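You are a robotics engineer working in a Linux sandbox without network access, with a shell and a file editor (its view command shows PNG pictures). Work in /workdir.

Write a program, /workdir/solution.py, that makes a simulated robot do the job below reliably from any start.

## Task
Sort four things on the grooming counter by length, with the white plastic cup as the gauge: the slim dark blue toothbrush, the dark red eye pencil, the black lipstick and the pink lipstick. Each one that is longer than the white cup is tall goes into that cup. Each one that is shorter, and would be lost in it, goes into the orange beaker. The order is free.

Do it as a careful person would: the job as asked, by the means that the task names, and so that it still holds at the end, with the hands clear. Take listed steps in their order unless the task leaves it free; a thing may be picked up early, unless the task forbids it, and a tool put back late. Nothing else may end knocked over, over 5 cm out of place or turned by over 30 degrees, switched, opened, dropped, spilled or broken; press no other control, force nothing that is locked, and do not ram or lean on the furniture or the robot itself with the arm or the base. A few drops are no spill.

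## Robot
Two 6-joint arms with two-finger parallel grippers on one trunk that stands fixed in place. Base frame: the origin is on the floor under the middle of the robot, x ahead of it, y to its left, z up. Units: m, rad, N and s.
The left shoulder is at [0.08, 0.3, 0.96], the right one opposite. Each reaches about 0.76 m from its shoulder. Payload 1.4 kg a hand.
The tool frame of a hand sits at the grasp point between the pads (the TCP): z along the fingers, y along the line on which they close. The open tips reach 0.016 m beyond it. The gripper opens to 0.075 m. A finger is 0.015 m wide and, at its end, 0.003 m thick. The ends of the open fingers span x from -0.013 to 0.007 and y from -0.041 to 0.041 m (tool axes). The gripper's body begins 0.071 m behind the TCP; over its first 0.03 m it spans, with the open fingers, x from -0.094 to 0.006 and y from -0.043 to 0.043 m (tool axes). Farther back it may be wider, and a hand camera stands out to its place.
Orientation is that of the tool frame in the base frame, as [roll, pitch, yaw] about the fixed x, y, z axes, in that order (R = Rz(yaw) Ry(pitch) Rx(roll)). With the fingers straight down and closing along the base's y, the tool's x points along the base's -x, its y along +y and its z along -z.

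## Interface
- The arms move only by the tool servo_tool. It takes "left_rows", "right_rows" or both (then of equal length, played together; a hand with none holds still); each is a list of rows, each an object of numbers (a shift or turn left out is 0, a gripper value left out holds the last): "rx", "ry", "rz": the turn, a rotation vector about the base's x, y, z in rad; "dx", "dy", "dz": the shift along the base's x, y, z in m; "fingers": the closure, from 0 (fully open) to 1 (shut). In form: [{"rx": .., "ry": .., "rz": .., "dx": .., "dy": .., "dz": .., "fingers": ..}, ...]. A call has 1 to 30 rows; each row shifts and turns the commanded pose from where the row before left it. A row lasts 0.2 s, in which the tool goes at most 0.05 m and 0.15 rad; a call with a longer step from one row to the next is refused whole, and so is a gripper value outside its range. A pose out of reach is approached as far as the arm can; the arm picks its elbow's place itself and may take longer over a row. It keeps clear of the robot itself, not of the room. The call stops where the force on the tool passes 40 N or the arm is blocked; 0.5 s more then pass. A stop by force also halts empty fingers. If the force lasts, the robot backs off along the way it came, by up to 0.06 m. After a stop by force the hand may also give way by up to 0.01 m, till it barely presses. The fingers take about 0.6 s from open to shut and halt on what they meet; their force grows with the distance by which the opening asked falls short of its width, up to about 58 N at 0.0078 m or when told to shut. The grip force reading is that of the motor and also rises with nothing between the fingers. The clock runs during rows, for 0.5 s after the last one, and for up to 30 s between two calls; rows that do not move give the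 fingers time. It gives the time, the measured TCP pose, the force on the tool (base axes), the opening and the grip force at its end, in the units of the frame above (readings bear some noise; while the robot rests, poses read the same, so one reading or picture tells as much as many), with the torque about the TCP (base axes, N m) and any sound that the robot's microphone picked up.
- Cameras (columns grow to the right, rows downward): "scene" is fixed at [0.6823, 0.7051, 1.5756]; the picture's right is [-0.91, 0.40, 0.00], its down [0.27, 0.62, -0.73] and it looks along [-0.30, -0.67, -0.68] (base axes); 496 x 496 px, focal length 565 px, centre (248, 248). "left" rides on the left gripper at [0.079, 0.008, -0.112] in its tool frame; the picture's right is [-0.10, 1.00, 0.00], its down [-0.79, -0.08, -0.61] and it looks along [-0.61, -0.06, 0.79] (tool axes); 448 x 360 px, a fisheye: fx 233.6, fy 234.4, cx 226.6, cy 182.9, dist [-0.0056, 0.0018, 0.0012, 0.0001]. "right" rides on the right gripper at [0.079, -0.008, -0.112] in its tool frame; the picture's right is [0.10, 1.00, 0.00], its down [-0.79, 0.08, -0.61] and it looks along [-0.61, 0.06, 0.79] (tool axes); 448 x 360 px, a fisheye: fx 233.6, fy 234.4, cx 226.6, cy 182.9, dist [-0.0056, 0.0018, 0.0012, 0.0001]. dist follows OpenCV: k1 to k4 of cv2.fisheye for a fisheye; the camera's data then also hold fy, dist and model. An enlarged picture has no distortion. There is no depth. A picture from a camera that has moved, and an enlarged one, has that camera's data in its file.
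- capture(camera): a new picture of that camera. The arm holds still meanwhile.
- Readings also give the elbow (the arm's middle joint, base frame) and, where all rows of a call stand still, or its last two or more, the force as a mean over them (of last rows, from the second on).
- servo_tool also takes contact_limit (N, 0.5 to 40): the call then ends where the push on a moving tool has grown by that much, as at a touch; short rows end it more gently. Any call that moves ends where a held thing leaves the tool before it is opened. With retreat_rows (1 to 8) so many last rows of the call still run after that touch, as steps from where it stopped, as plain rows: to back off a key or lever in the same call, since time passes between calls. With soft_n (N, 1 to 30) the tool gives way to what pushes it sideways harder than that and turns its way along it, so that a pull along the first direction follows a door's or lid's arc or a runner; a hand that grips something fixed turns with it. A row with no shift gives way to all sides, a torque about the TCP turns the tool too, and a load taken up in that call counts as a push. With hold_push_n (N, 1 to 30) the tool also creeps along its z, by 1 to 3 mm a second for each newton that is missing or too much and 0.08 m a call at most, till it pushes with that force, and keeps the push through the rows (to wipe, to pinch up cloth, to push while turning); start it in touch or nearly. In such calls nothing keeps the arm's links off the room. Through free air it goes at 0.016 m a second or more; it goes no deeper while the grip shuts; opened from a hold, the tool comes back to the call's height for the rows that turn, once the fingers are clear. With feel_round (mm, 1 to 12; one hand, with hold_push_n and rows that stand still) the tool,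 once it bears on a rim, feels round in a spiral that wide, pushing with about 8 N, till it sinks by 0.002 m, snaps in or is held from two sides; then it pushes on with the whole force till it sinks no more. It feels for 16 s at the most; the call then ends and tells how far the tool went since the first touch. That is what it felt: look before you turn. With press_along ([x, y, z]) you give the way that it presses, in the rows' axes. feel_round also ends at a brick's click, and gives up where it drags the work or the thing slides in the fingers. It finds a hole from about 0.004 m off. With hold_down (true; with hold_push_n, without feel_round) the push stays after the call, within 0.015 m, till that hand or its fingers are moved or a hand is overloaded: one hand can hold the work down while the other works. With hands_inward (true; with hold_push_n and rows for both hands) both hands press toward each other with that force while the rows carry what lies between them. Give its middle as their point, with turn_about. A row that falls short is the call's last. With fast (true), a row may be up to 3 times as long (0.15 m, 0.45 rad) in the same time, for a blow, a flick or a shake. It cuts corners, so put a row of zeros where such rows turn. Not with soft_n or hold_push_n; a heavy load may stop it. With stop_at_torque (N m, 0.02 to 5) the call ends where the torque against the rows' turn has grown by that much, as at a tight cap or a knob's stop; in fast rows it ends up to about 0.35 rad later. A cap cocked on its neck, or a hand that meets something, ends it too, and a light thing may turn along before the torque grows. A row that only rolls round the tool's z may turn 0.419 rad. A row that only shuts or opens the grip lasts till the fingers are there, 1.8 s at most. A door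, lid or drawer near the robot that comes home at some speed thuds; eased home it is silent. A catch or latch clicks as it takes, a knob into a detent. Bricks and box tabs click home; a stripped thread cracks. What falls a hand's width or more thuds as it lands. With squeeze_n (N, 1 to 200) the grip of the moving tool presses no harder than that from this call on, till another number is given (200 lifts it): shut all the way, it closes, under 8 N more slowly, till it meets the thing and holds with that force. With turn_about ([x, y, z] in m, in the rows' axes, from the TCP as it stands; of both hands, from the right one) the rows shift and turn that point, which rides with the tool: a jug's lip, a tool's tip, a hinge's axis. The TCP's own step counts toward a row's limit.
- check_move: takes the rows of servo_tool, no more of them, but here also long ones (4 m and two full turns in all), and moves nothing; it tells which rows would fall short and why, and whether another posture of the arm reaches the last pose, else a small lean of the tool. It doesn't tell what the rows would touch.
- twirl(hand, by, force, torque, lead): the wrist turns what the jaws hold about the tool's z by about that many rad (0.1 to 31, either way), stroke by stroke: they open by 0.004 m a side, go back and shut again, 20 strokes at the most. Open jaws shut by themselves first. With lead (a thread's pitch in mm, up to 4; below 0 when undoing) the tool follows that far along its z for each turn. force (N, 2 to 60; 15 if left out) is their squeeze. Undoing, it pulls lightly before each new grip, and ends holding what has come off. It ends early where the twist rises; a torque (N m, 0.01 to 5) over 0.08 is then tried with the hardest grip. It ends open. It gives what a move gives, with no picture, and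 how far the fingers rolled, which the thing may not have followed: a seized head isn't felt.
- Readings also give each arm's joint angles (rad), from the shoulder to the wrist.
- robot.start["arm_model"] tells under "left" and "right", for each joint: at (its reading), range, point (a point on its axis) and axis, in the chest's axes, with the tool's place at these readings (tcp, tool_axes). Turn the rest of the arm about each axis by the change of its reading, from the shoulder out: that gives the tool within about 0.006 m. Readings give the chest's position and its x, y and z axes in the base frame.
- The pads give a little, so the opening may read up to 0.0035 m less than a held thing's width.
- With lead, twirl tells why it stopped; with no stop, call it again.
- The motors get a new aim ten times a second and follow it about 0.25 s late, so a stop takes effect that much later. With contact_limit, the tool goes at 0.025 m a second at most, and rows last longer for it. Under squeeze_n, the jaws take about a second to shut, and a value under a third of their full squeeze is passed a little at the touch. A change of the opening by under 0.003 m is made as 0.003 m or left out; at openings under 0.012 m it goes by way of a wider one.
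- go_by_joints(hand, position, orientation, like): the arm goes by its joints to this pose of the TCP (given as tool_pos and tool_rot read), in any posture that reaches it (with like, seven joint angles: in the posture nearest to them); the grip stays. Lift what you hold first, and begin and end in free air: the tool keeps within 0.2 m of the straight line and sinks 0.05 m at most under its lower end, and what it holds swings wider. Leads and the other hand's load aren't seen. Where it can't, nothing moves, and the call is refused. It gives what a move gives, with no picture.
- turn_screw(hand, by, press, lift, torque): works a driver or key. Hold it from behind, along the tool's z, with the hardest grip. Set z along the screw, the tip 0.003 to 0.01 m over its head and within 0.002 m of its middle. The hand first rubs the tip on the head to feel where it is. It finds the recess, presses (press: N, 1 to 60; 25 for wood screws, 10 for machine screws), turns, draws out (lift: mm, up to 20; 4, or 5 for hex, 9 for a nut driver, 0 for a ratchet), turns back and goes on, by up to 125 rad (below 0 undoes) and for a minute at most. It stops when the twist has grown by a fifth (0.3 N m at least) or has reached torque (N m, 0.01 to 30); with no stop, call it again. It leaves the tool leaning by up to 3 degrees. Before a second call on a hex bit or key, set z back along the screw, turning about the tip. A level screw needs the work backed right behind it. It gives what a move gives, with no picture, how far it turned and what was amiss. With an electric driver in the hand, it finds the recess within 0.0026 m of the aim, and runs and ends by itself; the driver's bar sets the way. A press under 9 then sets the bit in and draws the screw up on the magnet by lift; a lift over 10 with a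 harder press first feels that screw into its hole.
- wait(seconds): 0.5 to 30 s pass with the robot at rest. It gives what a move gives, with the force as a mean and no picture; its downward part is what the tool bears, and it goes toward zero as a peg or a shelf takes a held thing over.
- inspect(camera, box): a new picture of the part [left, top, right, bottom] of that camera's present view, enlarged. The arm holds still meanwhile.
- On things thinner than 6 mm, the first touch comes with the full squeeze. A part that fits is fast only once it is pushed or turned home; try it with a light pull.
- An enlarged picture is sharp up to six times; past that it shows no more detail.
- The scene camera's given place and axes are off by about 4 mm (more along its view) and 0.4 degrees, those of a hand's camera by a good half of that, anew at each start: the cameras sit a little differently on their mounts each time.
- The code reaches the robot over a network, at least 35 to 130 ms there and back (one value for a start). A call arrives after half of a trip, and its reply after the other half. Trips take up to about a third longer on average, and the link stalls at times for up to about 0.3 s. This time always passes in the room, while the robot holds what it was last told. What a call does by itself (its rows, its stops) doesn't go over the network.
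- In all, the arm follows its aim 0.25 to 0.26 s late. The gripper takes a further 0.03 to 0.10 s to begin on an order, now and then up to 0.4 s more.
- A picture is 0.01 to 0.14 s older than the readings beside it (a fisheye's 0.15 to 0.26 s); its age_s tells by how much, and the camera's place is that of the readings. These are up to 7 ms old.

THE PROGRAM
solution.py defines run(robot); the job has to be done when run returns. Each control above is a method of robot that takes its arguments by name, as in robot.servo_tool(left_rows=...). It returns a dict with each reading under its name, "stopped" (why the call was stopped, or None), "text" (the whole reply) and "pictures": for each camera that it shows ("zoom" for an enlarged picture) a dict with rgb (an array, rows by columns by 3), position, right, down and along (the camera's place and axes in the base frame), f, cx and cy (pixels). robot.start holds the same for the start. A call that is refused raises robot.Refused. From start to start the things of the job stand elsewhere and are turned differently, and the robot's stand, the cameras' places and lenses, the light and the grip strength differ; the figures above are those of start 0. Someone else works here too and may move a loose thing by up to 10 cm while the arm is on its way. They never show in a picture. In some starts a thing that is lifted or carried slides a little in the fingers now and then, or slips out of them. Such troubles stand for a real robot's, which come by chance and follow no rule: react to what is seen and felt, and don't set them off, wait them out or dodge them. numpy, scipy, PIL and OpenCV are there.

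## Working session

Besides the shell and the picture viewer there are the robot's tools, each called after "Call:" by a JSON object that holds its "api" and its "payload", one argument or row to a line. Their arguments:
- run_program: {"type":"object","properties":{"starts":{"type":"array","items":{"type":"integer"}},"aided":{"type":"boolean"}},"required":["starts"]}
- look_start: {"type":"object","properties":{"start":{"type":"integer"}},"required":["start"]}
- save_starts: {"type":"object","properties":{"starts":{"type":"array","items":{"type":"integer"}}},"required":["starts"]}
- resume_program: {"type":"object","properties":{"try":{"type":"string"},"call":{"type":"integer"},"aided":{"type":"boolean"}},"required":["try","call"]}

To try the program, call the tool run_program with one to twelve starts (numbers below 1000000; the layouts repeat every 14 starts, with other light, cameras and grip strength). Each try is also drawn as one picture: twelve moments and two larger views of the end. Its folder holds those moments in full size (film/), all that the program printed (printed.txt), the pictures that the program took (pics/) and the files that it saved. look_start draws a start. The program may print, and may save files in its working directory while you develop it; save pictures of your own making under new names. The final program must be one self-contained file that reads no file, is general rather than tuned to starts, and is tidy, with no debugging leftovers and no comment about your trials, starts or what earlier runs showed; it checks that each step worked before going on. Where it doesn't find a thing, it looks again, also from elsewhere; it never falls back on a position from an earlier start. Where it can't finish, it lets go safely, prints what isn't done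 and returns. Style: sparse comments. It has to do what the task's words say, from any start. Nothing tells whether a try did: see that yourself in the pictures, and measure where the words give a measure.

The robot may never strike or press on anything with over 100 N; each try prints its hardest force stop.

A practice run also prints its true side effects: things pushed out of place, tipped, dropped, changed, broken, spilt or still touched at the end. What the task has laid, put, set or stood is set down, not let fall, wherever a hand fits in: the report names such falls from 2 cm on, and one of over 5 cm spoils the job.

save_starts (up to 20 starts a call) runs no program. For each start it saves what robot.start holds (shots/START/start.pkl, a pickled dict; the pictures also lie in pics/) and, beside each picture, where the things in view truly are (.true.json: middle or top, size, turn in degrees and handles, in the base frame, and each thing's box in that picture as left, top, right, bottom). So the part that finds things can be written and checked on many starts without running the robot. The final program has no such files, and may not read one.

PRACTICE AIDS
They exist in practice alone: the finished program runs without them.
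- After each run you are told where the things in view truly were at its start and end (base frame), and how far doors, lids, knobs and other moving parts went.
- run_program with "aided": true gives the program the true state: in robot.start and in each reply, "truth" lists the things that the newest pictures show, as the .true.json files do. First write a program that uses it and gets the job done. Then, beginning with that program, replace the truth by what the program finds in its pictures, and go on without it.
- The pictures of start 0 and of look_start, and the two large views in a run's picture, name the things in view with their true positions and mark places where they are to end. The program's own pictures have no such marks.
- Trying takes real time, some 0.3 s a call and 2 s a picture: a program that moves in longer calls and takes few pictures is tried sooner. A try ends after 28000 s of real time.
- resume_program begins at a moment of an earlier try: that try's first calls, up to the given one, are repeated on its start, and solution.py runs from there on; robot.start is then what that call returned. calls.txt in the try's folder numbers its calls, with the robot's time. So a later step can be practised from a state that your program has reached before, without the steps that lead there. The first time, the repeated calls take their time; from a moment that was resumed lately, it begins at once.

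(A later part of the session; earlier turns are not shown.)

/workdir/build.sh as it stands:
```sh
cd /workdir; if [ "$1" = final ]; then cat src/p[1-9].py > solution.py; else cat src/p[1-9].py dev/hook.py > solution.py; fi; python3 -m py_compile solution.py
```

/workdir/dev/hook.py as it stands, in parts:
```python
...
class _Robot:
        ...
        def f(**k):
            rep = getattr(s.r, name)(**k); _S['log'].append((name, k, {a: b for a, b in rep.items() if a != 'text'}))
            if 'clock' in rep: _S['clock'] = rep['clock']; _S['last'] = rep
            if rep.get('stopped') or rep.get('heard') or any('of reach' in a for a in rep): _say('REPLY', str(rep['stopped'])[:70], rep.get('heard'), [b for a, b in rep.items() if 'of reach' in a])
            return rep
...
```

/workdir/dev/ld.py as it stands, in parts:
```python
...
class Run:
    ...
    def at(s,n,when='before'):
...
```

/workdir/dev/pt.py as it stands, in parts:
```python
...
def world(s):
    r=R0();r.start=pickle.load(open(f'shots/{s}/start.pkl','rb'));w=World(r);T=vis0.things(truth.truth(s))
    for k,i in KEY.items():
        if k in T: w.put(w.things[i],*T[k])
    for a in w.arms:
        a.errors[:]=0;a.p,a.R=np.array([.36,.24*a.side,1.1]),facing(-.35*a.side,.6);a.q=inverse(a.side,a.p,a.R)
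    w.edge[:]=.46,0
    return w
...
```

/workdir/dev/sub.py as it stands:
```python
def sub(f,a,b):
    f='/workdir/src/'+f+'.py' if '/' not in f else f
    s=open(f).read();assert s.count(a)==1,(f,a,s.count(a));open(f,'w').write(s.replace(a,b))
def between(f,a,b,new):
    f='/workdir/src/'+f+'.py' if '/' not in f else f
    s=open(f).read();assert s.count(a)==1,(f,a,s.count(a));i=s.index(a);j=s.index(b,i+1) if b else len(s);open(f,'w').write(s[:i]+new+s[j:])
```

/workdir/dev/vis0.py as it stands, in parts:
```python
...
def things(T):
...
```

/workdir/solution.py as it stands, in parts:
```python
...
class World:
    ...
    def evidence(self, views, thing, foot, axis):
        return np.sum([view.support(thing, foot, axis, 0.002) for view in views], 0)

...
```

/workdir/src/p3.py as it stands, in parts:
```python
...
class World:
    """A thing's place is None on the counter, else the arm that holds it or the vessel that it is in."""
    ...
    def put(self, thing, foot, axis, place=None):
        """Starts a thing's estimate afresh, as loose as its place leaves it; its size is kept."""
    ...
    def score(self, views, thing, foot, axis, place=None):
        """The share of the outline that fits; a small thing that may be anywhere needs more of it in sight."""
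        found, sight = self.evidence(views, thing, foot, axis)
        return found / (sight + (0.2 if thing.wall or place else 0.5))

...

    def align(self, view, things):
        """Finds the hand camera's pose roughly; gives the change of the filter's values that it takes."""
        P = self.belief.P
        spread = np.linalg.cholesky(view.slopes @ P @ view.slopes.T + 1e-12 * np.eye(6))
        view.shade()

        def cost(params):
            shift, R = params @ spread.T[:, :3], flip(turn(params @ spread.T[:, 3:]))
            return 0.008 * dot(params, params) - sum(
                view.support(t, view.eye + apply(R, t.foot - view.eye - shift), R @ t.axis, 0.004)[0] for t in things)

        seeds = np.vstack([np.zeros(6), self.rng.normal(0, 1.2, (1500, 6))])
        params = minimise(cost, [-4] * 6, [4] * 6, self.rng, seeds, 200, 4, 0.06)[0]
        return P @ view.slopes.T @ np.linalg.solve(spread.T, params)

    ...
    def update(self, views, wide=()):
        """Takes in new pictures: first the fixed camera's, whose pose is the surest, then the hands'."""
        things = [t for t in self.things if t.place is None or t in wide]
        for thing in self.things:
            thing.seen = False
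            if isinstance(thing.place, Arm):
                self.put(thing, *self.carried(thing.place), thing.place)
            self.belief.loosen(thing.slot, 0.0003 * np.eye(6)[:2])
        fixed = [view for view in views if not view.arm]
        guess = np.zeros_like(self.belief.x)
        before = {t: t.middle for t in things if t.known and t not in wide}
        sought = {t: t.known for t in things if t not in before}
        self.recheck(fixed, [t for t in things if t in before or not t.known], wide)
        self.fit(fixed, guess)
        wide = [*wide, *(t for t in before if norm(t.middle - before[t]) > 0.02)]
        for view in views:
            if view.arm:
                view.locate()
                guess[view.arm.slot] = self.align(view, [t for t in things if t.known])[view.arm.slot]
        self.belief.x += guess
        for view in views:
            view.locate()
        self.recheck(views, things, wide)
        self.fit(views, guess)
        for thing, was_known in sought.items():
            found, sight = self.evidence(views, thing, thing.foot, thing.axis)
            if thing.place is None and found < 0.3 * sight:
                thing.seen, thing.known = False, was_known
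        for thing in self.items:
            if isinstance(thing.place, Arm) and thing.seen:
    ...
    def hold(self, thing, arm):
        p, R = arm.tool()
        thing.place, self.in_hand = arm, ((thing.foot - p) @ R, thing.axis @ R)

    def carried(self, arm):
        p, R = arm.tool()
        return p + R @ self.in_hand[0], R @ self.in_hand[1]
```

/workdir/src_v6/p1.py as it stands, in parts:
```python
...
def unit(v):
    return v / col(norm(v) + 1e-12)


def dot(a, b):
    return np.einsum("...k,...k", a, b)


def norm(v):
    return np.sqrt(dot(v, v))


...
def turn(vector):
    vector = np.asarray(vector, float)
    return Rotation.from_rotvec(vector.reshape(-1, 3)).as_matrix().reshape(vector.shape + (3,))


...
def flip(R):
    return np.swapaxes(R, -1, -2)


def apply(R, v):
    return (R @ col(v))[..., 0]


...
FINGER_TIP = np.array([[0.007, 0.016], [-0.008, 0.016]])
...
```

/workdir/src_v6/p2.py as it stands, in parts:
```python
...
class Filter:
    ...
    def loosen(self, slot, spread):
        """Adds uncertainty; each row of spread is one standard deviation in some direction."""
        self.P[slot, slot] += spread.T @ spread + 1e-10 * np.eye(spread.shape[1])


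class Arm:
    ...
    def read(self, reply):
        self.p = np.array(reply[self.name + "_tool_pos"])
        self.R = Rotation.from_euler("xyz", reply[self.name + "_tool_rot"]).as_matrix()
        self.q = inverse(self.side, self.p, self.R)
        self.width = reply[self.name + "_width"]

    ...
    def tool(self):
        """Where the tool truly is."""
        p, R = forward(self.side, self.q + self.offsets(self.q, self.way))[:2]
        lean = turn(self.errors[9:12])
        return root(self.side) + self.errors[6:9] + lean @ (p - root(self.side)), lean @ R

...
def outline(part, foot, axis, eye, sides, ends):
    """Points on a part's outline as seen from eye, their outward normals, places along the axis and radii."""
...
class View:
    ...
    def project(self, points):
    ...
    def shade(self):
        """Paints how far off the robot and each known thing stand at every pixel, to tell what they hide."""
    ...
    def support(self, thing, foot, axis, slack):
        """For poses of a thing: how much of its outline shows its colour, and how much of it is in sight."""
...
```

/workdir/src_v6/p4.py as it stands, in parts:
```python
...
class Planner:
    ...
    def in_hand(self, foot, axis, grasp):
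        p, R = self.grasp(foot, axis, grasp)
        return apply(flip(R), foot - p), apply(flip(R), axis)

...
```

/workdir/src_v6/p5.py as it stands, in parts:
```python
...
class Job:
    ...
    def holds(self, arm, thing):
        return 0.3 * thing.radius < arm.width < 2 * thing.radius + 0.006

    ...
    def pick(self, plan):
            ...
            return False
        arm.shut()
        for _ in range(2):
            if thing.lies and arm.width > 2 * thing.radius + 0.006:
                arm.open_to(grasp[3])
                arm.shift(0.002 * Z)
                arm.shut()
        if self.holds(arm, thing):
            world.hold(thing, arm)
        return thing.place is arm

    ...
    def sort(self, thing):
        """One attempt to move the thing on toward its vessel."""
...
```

View /tmp/a.jpg

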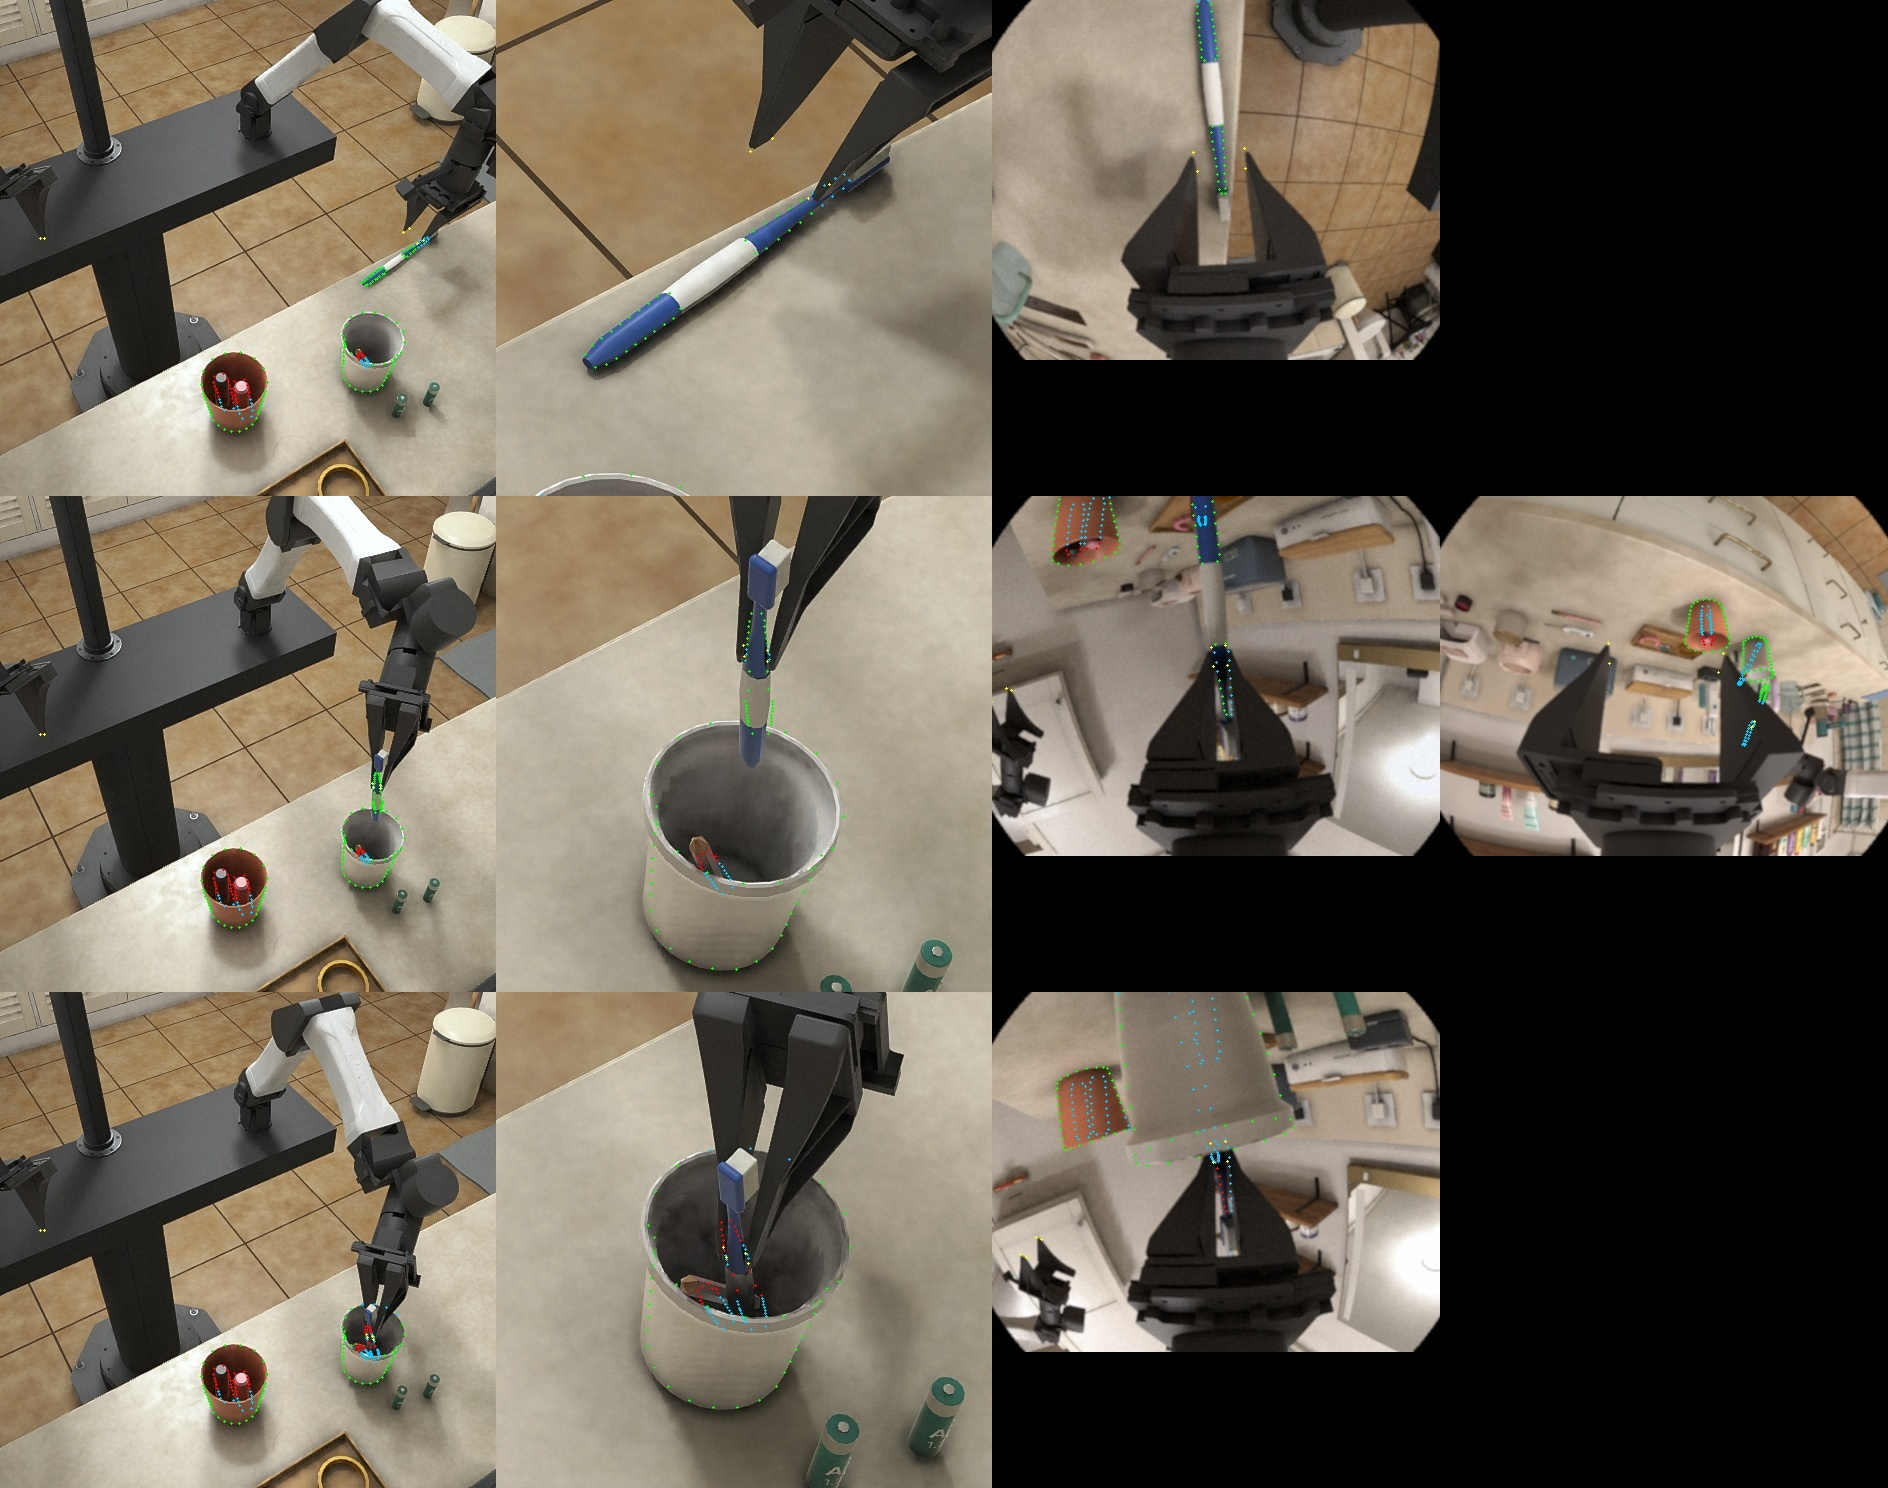

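```bash
cd /workdir; export OMP_NUM_THREADS=1 OPENBLAS_NUM_THREADS=1; cat > /tmp/t.py <<'E'
exec(open('/workdir/dev/ld.py').read())
r=Run('017_start217'); w=r.w; t=w.things[5]
def ih(t,foot,axis):
    p,R=t.place.tool(); f,a=(foot-p)@R,axis@R; u=unit(a); return 'a=%.0f s=%.0f off=%s'%(np.degrees(np.arctan2(-u[0],-u[2])),-f@u*1e3,(f-(f@u)*u)*1e3)
o=World.search_hand
def sh(s,V,t):
    x=o(s,V,t); print(' before',ih(t,t.foot,t.axis),'%.2f'%s.score(V,t,t.foot,t.axis,t.place),[np.round(v.support(t,t.foot,t.axis,.002),2) for v in V],'\n found %.2f'%x[0],ih(t,*x[1:3]),[np.round(v.support(t,*x[1:3],.002),2) for v in V]); return x
World.search_hand=sh
V=r.at(30); w.update(V,r.wide); print(ih(t,t.foot,t.axis),t.seen,[np.round(v.support(t,t.foot,t.axis,.002),2) for v in V])
for y in (130,160,230,240,250,260): print(y,V[1].rgb[y,256],V[1].tones[y,256],V[1].colours['blue'][y,256])
cv2.imwrite('/tmp/a.jpg',np.hstack([cv2.copyMakeBorder((v.colours['blue']*255).astype(np.uint8),0,496-v.shape[1],0,0,0) for v in V[:3]]))
E
python /tmp/t.py
```

```text
 before a=81 s=111 off=[-1.97  1.08 12.06] 0.37 [array([-0.  ,  0.69]), array([-0.03,  0.69]), array([0.8 , 0.88]), array([0.  , 0.34])] 
 found 0.52 a=104 s=106 off=[ 3.83 -0.   15.54] [array([0.27, 0.31]), array([0.28, 0.31]), array([0.79, 0.88]), array([0.  , 0.46])]
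a=90 s=111 off=[ 0.14  1.44 18.43] True [array([0.02, 0.78]), array([0.09, 0.82]), array([0.52, 0.57]), array([0.  , 0.35])]
130 [ 95  96 105] [-0.05  0.2  -0.7 ] 0.005423384
160 [49 53 74] [-0.13  0.39 -1.06] 0.76170295
230 [133 126 117] [ 0.01  0.04 -0.39] 0.0
240 [54 62 84] [-0.16  0.38 -0.94] 0.814967
250 [59 64 85] [-0.12  0.36 -0.91] 0.63795143
260 [62 67 86] [-0.11  0.33 -0.88] 0.54534966
```

View /tmp/a.jpg

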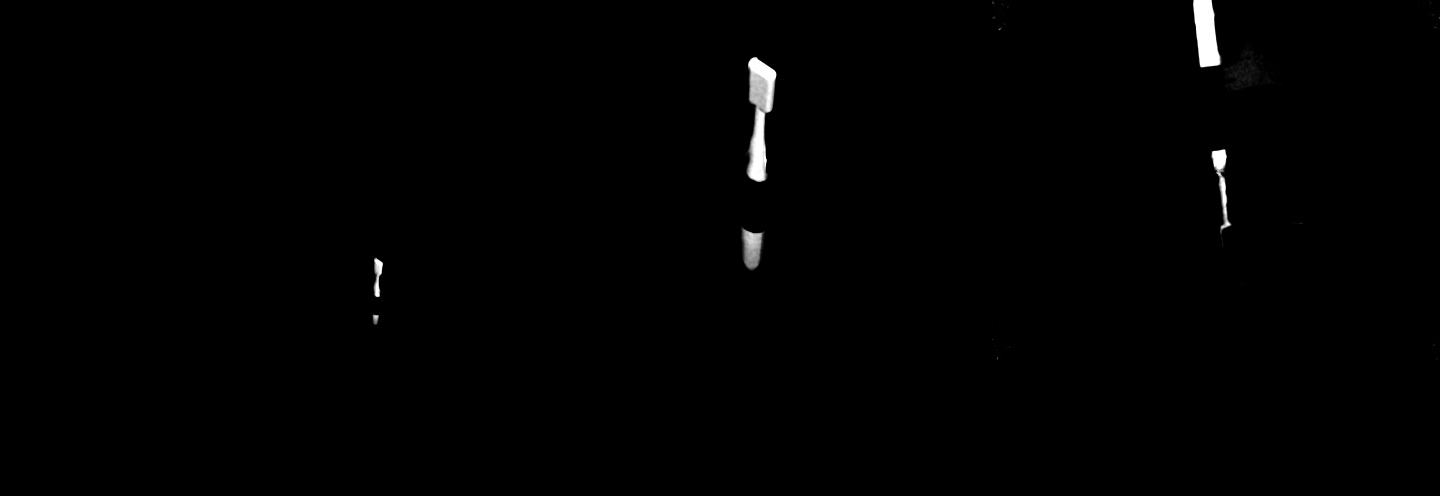

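```bash
cd /workdir; export OMP_NUM_THREADS=1 OPENBLAS_NUM_THREADS=1; cat > /tmp/t.py <<'E'
exec(open('/workdir/dev/ld.py').read())
ims=[]
def draw(v,w,t,im,c):
    for part in t.parts:
        for p in v.project(outline(part,t.foot,t.axis,v.eye,8,2)[0]): cv2.circle(im,tuple(int(round(x)) for x in p),1,c,-1)
    a=t.place; p,R=a.tool()
    for side in (1,-1):
        for x,z_ in FINGER_TIP: cv2.circle(im,tuple(int(round(x)) for x in v.project(p+R@[x,side*a.width/2,z_])),2,c,-1)
o=World.search_hand; oa=World.align
for n,i in ((30,5),(22,4)):
    r=Run('017_start217'); w=r.w; t=w.things[i]
    def al(s,view,things):
        if view.arm is t.place:
            print('pre',t.place.tool()[0]*1e3,'sd',1e3*np.sqrt(np.diag(view.slopes@s.belief.P@view.slopes.T))); im=V[1].rgb[:,:,::-1].copy(); draw(V[1],w,t,im,(0,255,0)); ims.append(im)
        return oa(s,view,things)
    def sh(s,V,t):
        print('aligned',t.place.tool()[0]*1e3, 'carried-foot',(s.carried(t.place)[0]-t.foot)*1e3); im=V[1].rgb[:,:,::-1].copy(); draw(V[1],w,t,im,(0,255,0)); ims.append(im); return o(s,V,t)
    World.search_hand=sh; World.align=al
    V=r.at(n); w.update(V,r.wide); print('after',t.place.tool()[0]*1e3); im=V[1].rgb[:,:,::-1].copy(); draw(V[1],w,t,im,(0,255,0)); ims.append(im)
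cv2.imwrite('/tmp/a.jpg',np.vstack([np.hstack([x[:330,100:400] for x in ims[k:k+3]]) for k in (0,3)]).repeat(2,0).repeat(2,1))
E
python /tmp/t.py
```

```text
pre [ 615.89  130.19 1081.98] sd [1.82 1.78 1.61 2.76 6.44 4.52]
aligned [ 620.91  134.38 1081.46] carried-foot [ 4.18  4.06 -0.56]
after [ 616.97  131.64 1080.74]
pre [ 595.88  122.05 1080.27] sd [1.9  1.99 1.4  4.08 5.96 4.8 ]
aligned [ 596.51  124.42 1079.76] carried-foot [ 0.33  2.61 -0.49]
after [ 595.36  121.67 1080.04]
```

View /tmp/a.jpg

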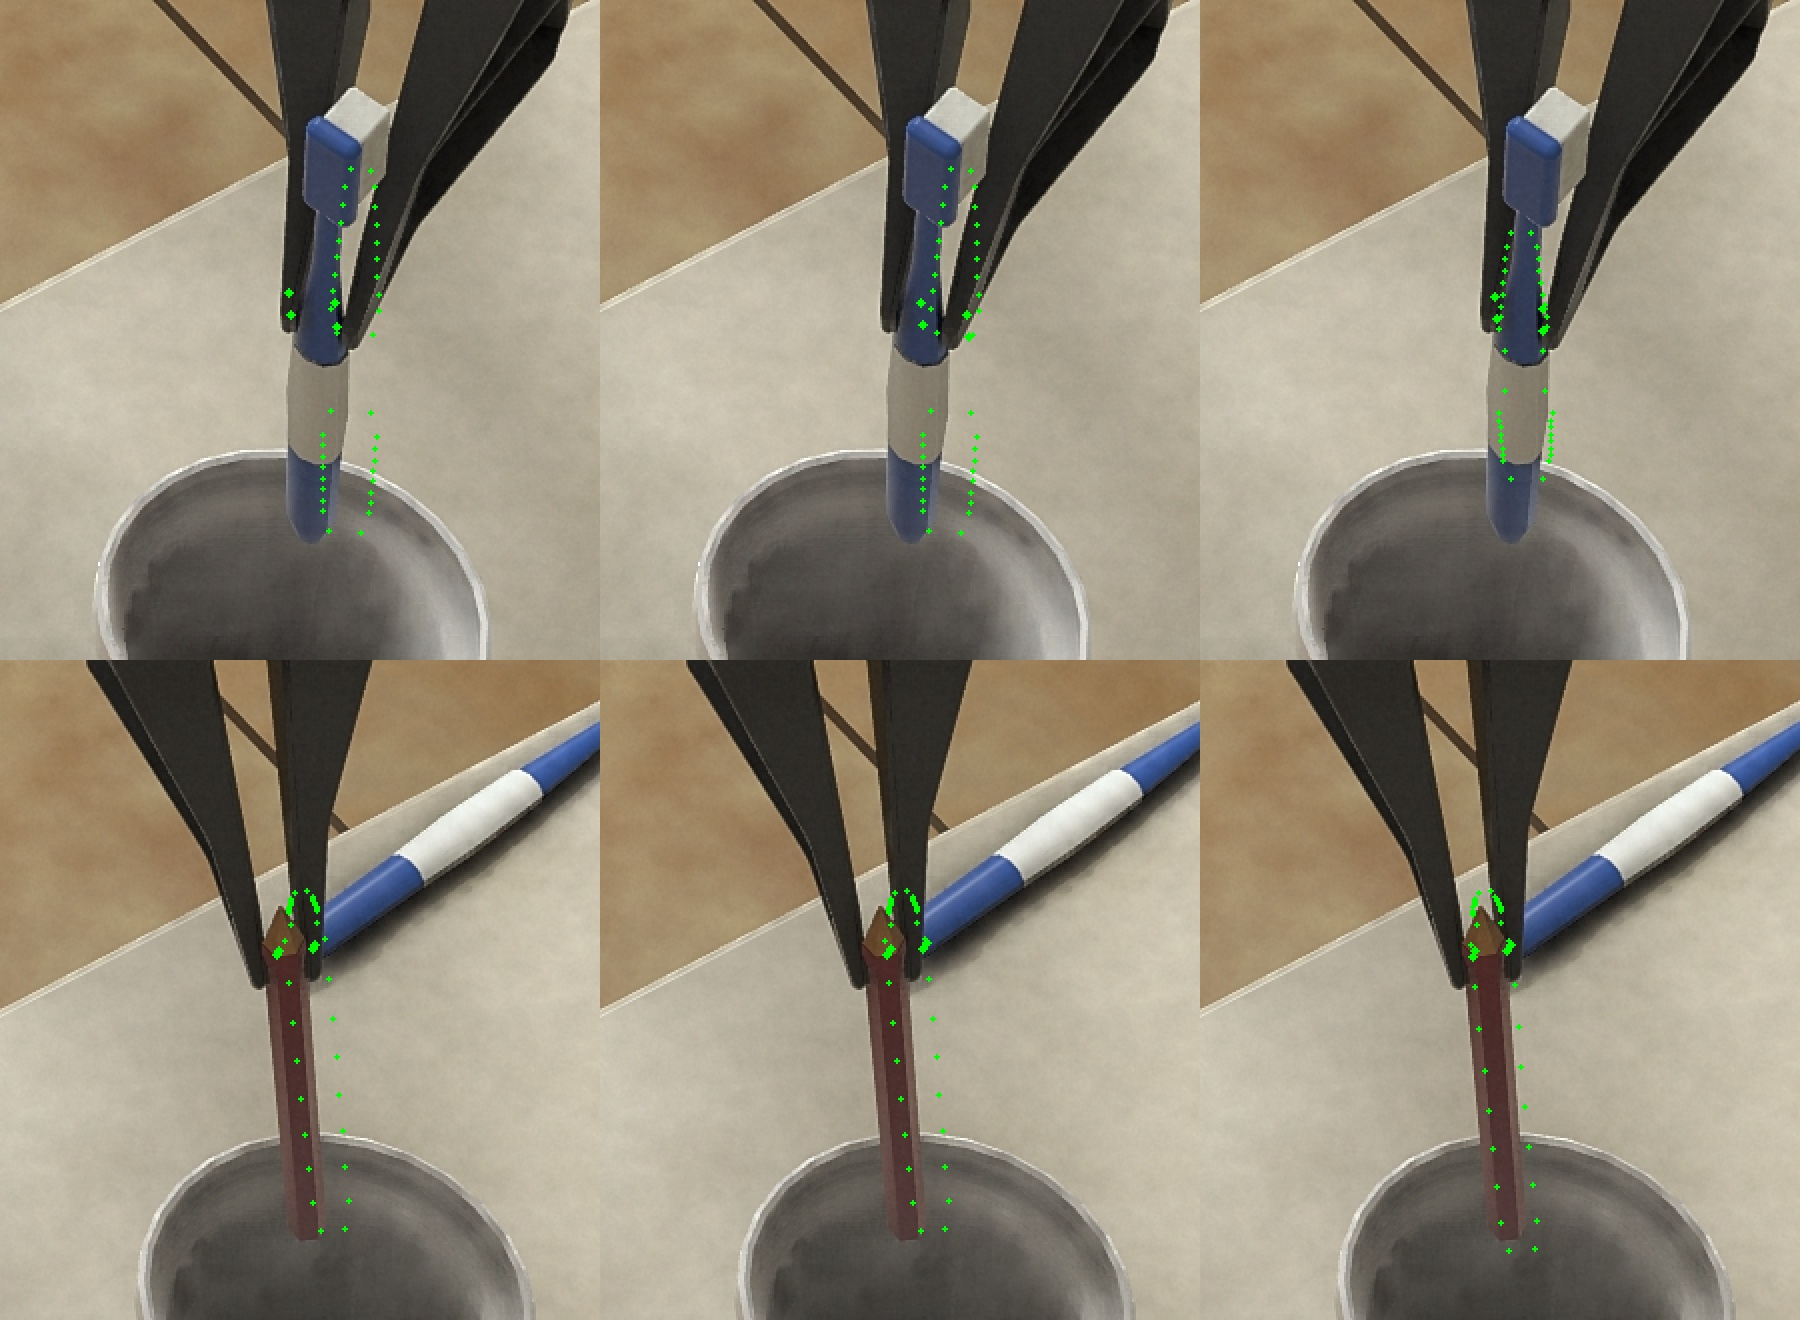

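```bash
cd /workdir; export OMP_NUM_THREADS=1 OPENBLAS_NUM_THREADS=1; cp src/p3.py /tmp/p3_before.py; cat > /tmp/p.py <<'E'
exec(open('/workdir/dev/sub.py').read())
between('p3','    def align(self','        seeds = np.vstack([np.zeros(6)','''    def align(self, view, fixed, things):
        """Finds a hand's pose roughly, by what its camera shows and where the fixed views show what it holds."""
        P = self.belief.P
        spread = np.linalg.cholesky(view.slopes @ P @ view.slopes.T + 1e-12 * np.eye(6))
        view.shade()

        def cost(params):
            shift, R = params @ spread.T[:, :3], turn(params @ spread.T[:, 3:])
            value = 0.008 * dot(params, params)
            for thing in things:
                ray = thing.foot - view.eye
                if thing.place is view.arm:
                    pose = view.eye + shift + R @ ray, R @ thing.axis
                    value -= 0.5 * sum(other.support(thing, *pose, 0.002)[0] for other in fixed)
                else:
                    value -= view.support(thing, view.eye + apply(flip(R), ray - shift), thing.axis @ R, 0.004)[0]
            return value

''')
sub('p3','''            thing.seen = False
            if isinstance(thing.place, Arm):
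                self.put(thing, *self.carried(thing.place), thing.place)
            self.belief.loosen(thing.slot, 0.0003 * np.eye(6)[:2])
''','''            thing.seen = False
            self.belief.loosen(thing.slot, 0.0003 * np.eye(6)[:2])
        self.follow_hands()
''')
sub('p3','self.align(view, [t for t in things if t.known])','self.align(view, fixed, [t for t in things if t.known])')
sub('p3','''        self.belief.x += guess
''','''        self.belief.x += guess
        self.follow_hands()
''')
sub('p3','''    def carried(self, arm):
        p, R = arm.tool()
        return p + R @ self.in_hand[0], R @ self.in_hand[1]
''','''    def grip(self, thing, arm):
        """The closing pads draw the thing into the plane midway between them."""
        self.hold(thing, arm)
        foot, axis = self.in_hand
        self.in_hand = foot * (X + Z), unit(axis * (X + Z)) * norm(axis)

    def carried(self, arm):
        p, R = arm.tool()
        return p + R @ self.in_hand[0], R @ self.in_hand[1]

    def follow_hands(self):
        for thing in self.items:
            if isinstance(thing.place, Arm):
                self.put(thing, *self.carried(thing.place), thing.place)
''')
sub('p5','            world.hold(thing, arm)','            world.grip(thing, arm)')
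E
python /tmp/p.py; cat > dev/inh.py <<'E'
import sys,os
exec(open('/workdir/dev/ld.py').read())
names=[n.split('/')[-2] for n in sorted(glob.glob('/workdir/runs/0[0-9][0-9]_*/states.pkl'))]
names=[n for n in names if int(n[:3]) in eval(sys.argv[1])]
loose=World.evidence
def strict(self, views, thing, foot, axis): return np.sum([view.support(thing, foot, axis, 0.002) for view in views], 0)
def ih(w):
    f,a=w.in_hand; u=unit(a); return np.array([np.degrees(np.arctan2(-u[0],-u[2])),-f@u*1e3])
res=[]
for name in names:
    r=Run(name); w=r.w
    for n in range(1,len(r.S)+1):
        d=r.S[n-1]
        held=[i for i,x in enumerate(d['before']['things']) if x[2] in ('left','right')]
        if not held or not d['wide']: continue
        t=w.things[held[0]]; row=[]
        for k in (None,strict,loose):
            V=r.at(n,'before' if k else 'after')
            if k:
                bef=ih(w); World.evidence=k
                if r.S[n-2]['after']['things'][held[0]][2] is None: f,a=w.in_hand; w.in_hand=f*(X+Z),unit(a*(X+Z))*norm(a)
                w.update(V,r.wide)
            World.evidence=strict
            for v in V: v.shade()
            row.append([*ih(w),100*w.score(V,t,t.foot,t.axis,t.place)])
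        row=np.array(row); res.append(row[:,2])
        if np.ptp(row,axis=0)[2]>12 or np.ptp(row,axis=0)[:2].max()>6: print(name[4:],n,t.name[:3],np.round(bef).astype(int),*np.round(row).astype(int),flush=True)
print(len(res),np.mean(res,0),np.sort(res,0)[:6].T)
E
python dev/inh.py '(17,10)' > /tmp/w1 & python dev/inh.py '(16,9)' > /tmp/w2; wait; cat /tmp/w1 /tmp/w2
```

```text
start16 28 too [-76 118] [-72 128  57] [-69 127  41] [-71 125  57]
start17 18 eye [ 63 107] [ 65 108  65] [ 66 114  72] [ 67 110  67]
start215 25 too [-65 105] [-66 106  76] [-65 114  75] [-64 113  76]
start217 22 eye [ 62 114] [ 92 122  14] [ 65 117  73] [ 64 117  73]
start217 23 eye [ 92 122] [ 67 133  82] [ 71 132  82] [ 59 117  90]
start217 30 too [ 81 112] [ 91 111  24] [ 82 109  52] [ 79 111  47]
start220 16 eye [ 68 111] [ 69 120  81] [ 69 114  73] [ 69 114  75]
start220 27 too [ 75 114] [ 76 123  64] [ 75 111  66] [ 75 111  65]
98 [76.79 77.32 77.47] [[14.   24.42 48.3  57.14 61.75 62.04]
 [41.39 42.32 51.53 61.58 62.03 63.56]
 [41.91 47.02 57.13 61.48 62.03 63.57]]
start206 19 eye [-53  83] [-51  85  54] [-52  89  49] [-51  85  40]
start206 33 too [ 82 126] [ 81 135  75] [ 81 124  75] [ 81 124  75]
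start207 10 bla [58 62] [58 61 67] [56 61 68] [52 60 70]
start211 16 eye [105 108] [105 105  42] [105 109  54] [105 109  54]
87 [78.16 78.47 78.43] [[36.13 41.82 47.56 53.72 55.83 58.27]
 [29.69 46.49 49.01 52.2  53.75 58.27]
 [30.19 39.55 46.61 52.31 54.02 58.65]]
```

```bash
cd /workdir; export OMP_NUM_THREADS=1 OPENBLAS_NUM_THREADS=1; cat > /tmp/p.py <<'E'
exec(open('/workdir/dev/sub.py').read())
between('p3','    def evidence(self','    def score(self','''    def evidence(self, views, thing, foot, axis):
        return np.sum([view.support(thing, foot, axis, 0.002) for view in views], 0)

''')
E
python /tmp/p.py; sh build.sh; rm -rf src_v6; cp -r src src_v6; rm -rf runs/00[2-8]_*; awk 'length>120' solution.py | grep -v "_say\|_wrap\|lambda" | head -5
```

```text
    return '%s%s%s@%s el%.0f az%.0f x%.2f' % (t.name[:3], '' if t.seen else '!' if t.gone else '?', '' if t.place is None else '<' + t.place.name[:3] + '>', np.round(t.middle * 1e3).astype(int), np.degrees(np.arcsin(a[2])), np.degrees(np.arctan2(a[1], a[0])), norm(t.axis))
                if abs(p).max() < 2000: cv2.circle(im, tuple(int(round(x)) for x in p), 1, ((0, 255, 0) if t.seen else (0, 0, 255)) if ok else (255, 200, 0), -1)
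    ch = [t for t in w.things if t not in old or norm(now[t][0] - old[t][0]) > .003 or now[t][2] is not old[t][2] or t in wide or (not t.seen and t.place is None)]
            f, a = w.in_hand; u = unit(a); txt = ' inhand a=%.0f s=%.0f y=%.1f w=%.1f' % (np.degrees(np.arctan2(-u[0], -u[2])), -f @ u * 1e3, (f - (f @ u) * u)[1] * 1e3, t.place.width * 1e3)
    P = pl.params; s = f"{pl.planner.arm.name} {'D' if pl.direct else 'R'}{'s' if pl.swapped else ''} c={pl.cost:.1f} a={np.degrees(P[0]):.0f} spin={np.degrees(P[1]):.0f} s={P[2]*1e3:.0f} "
```

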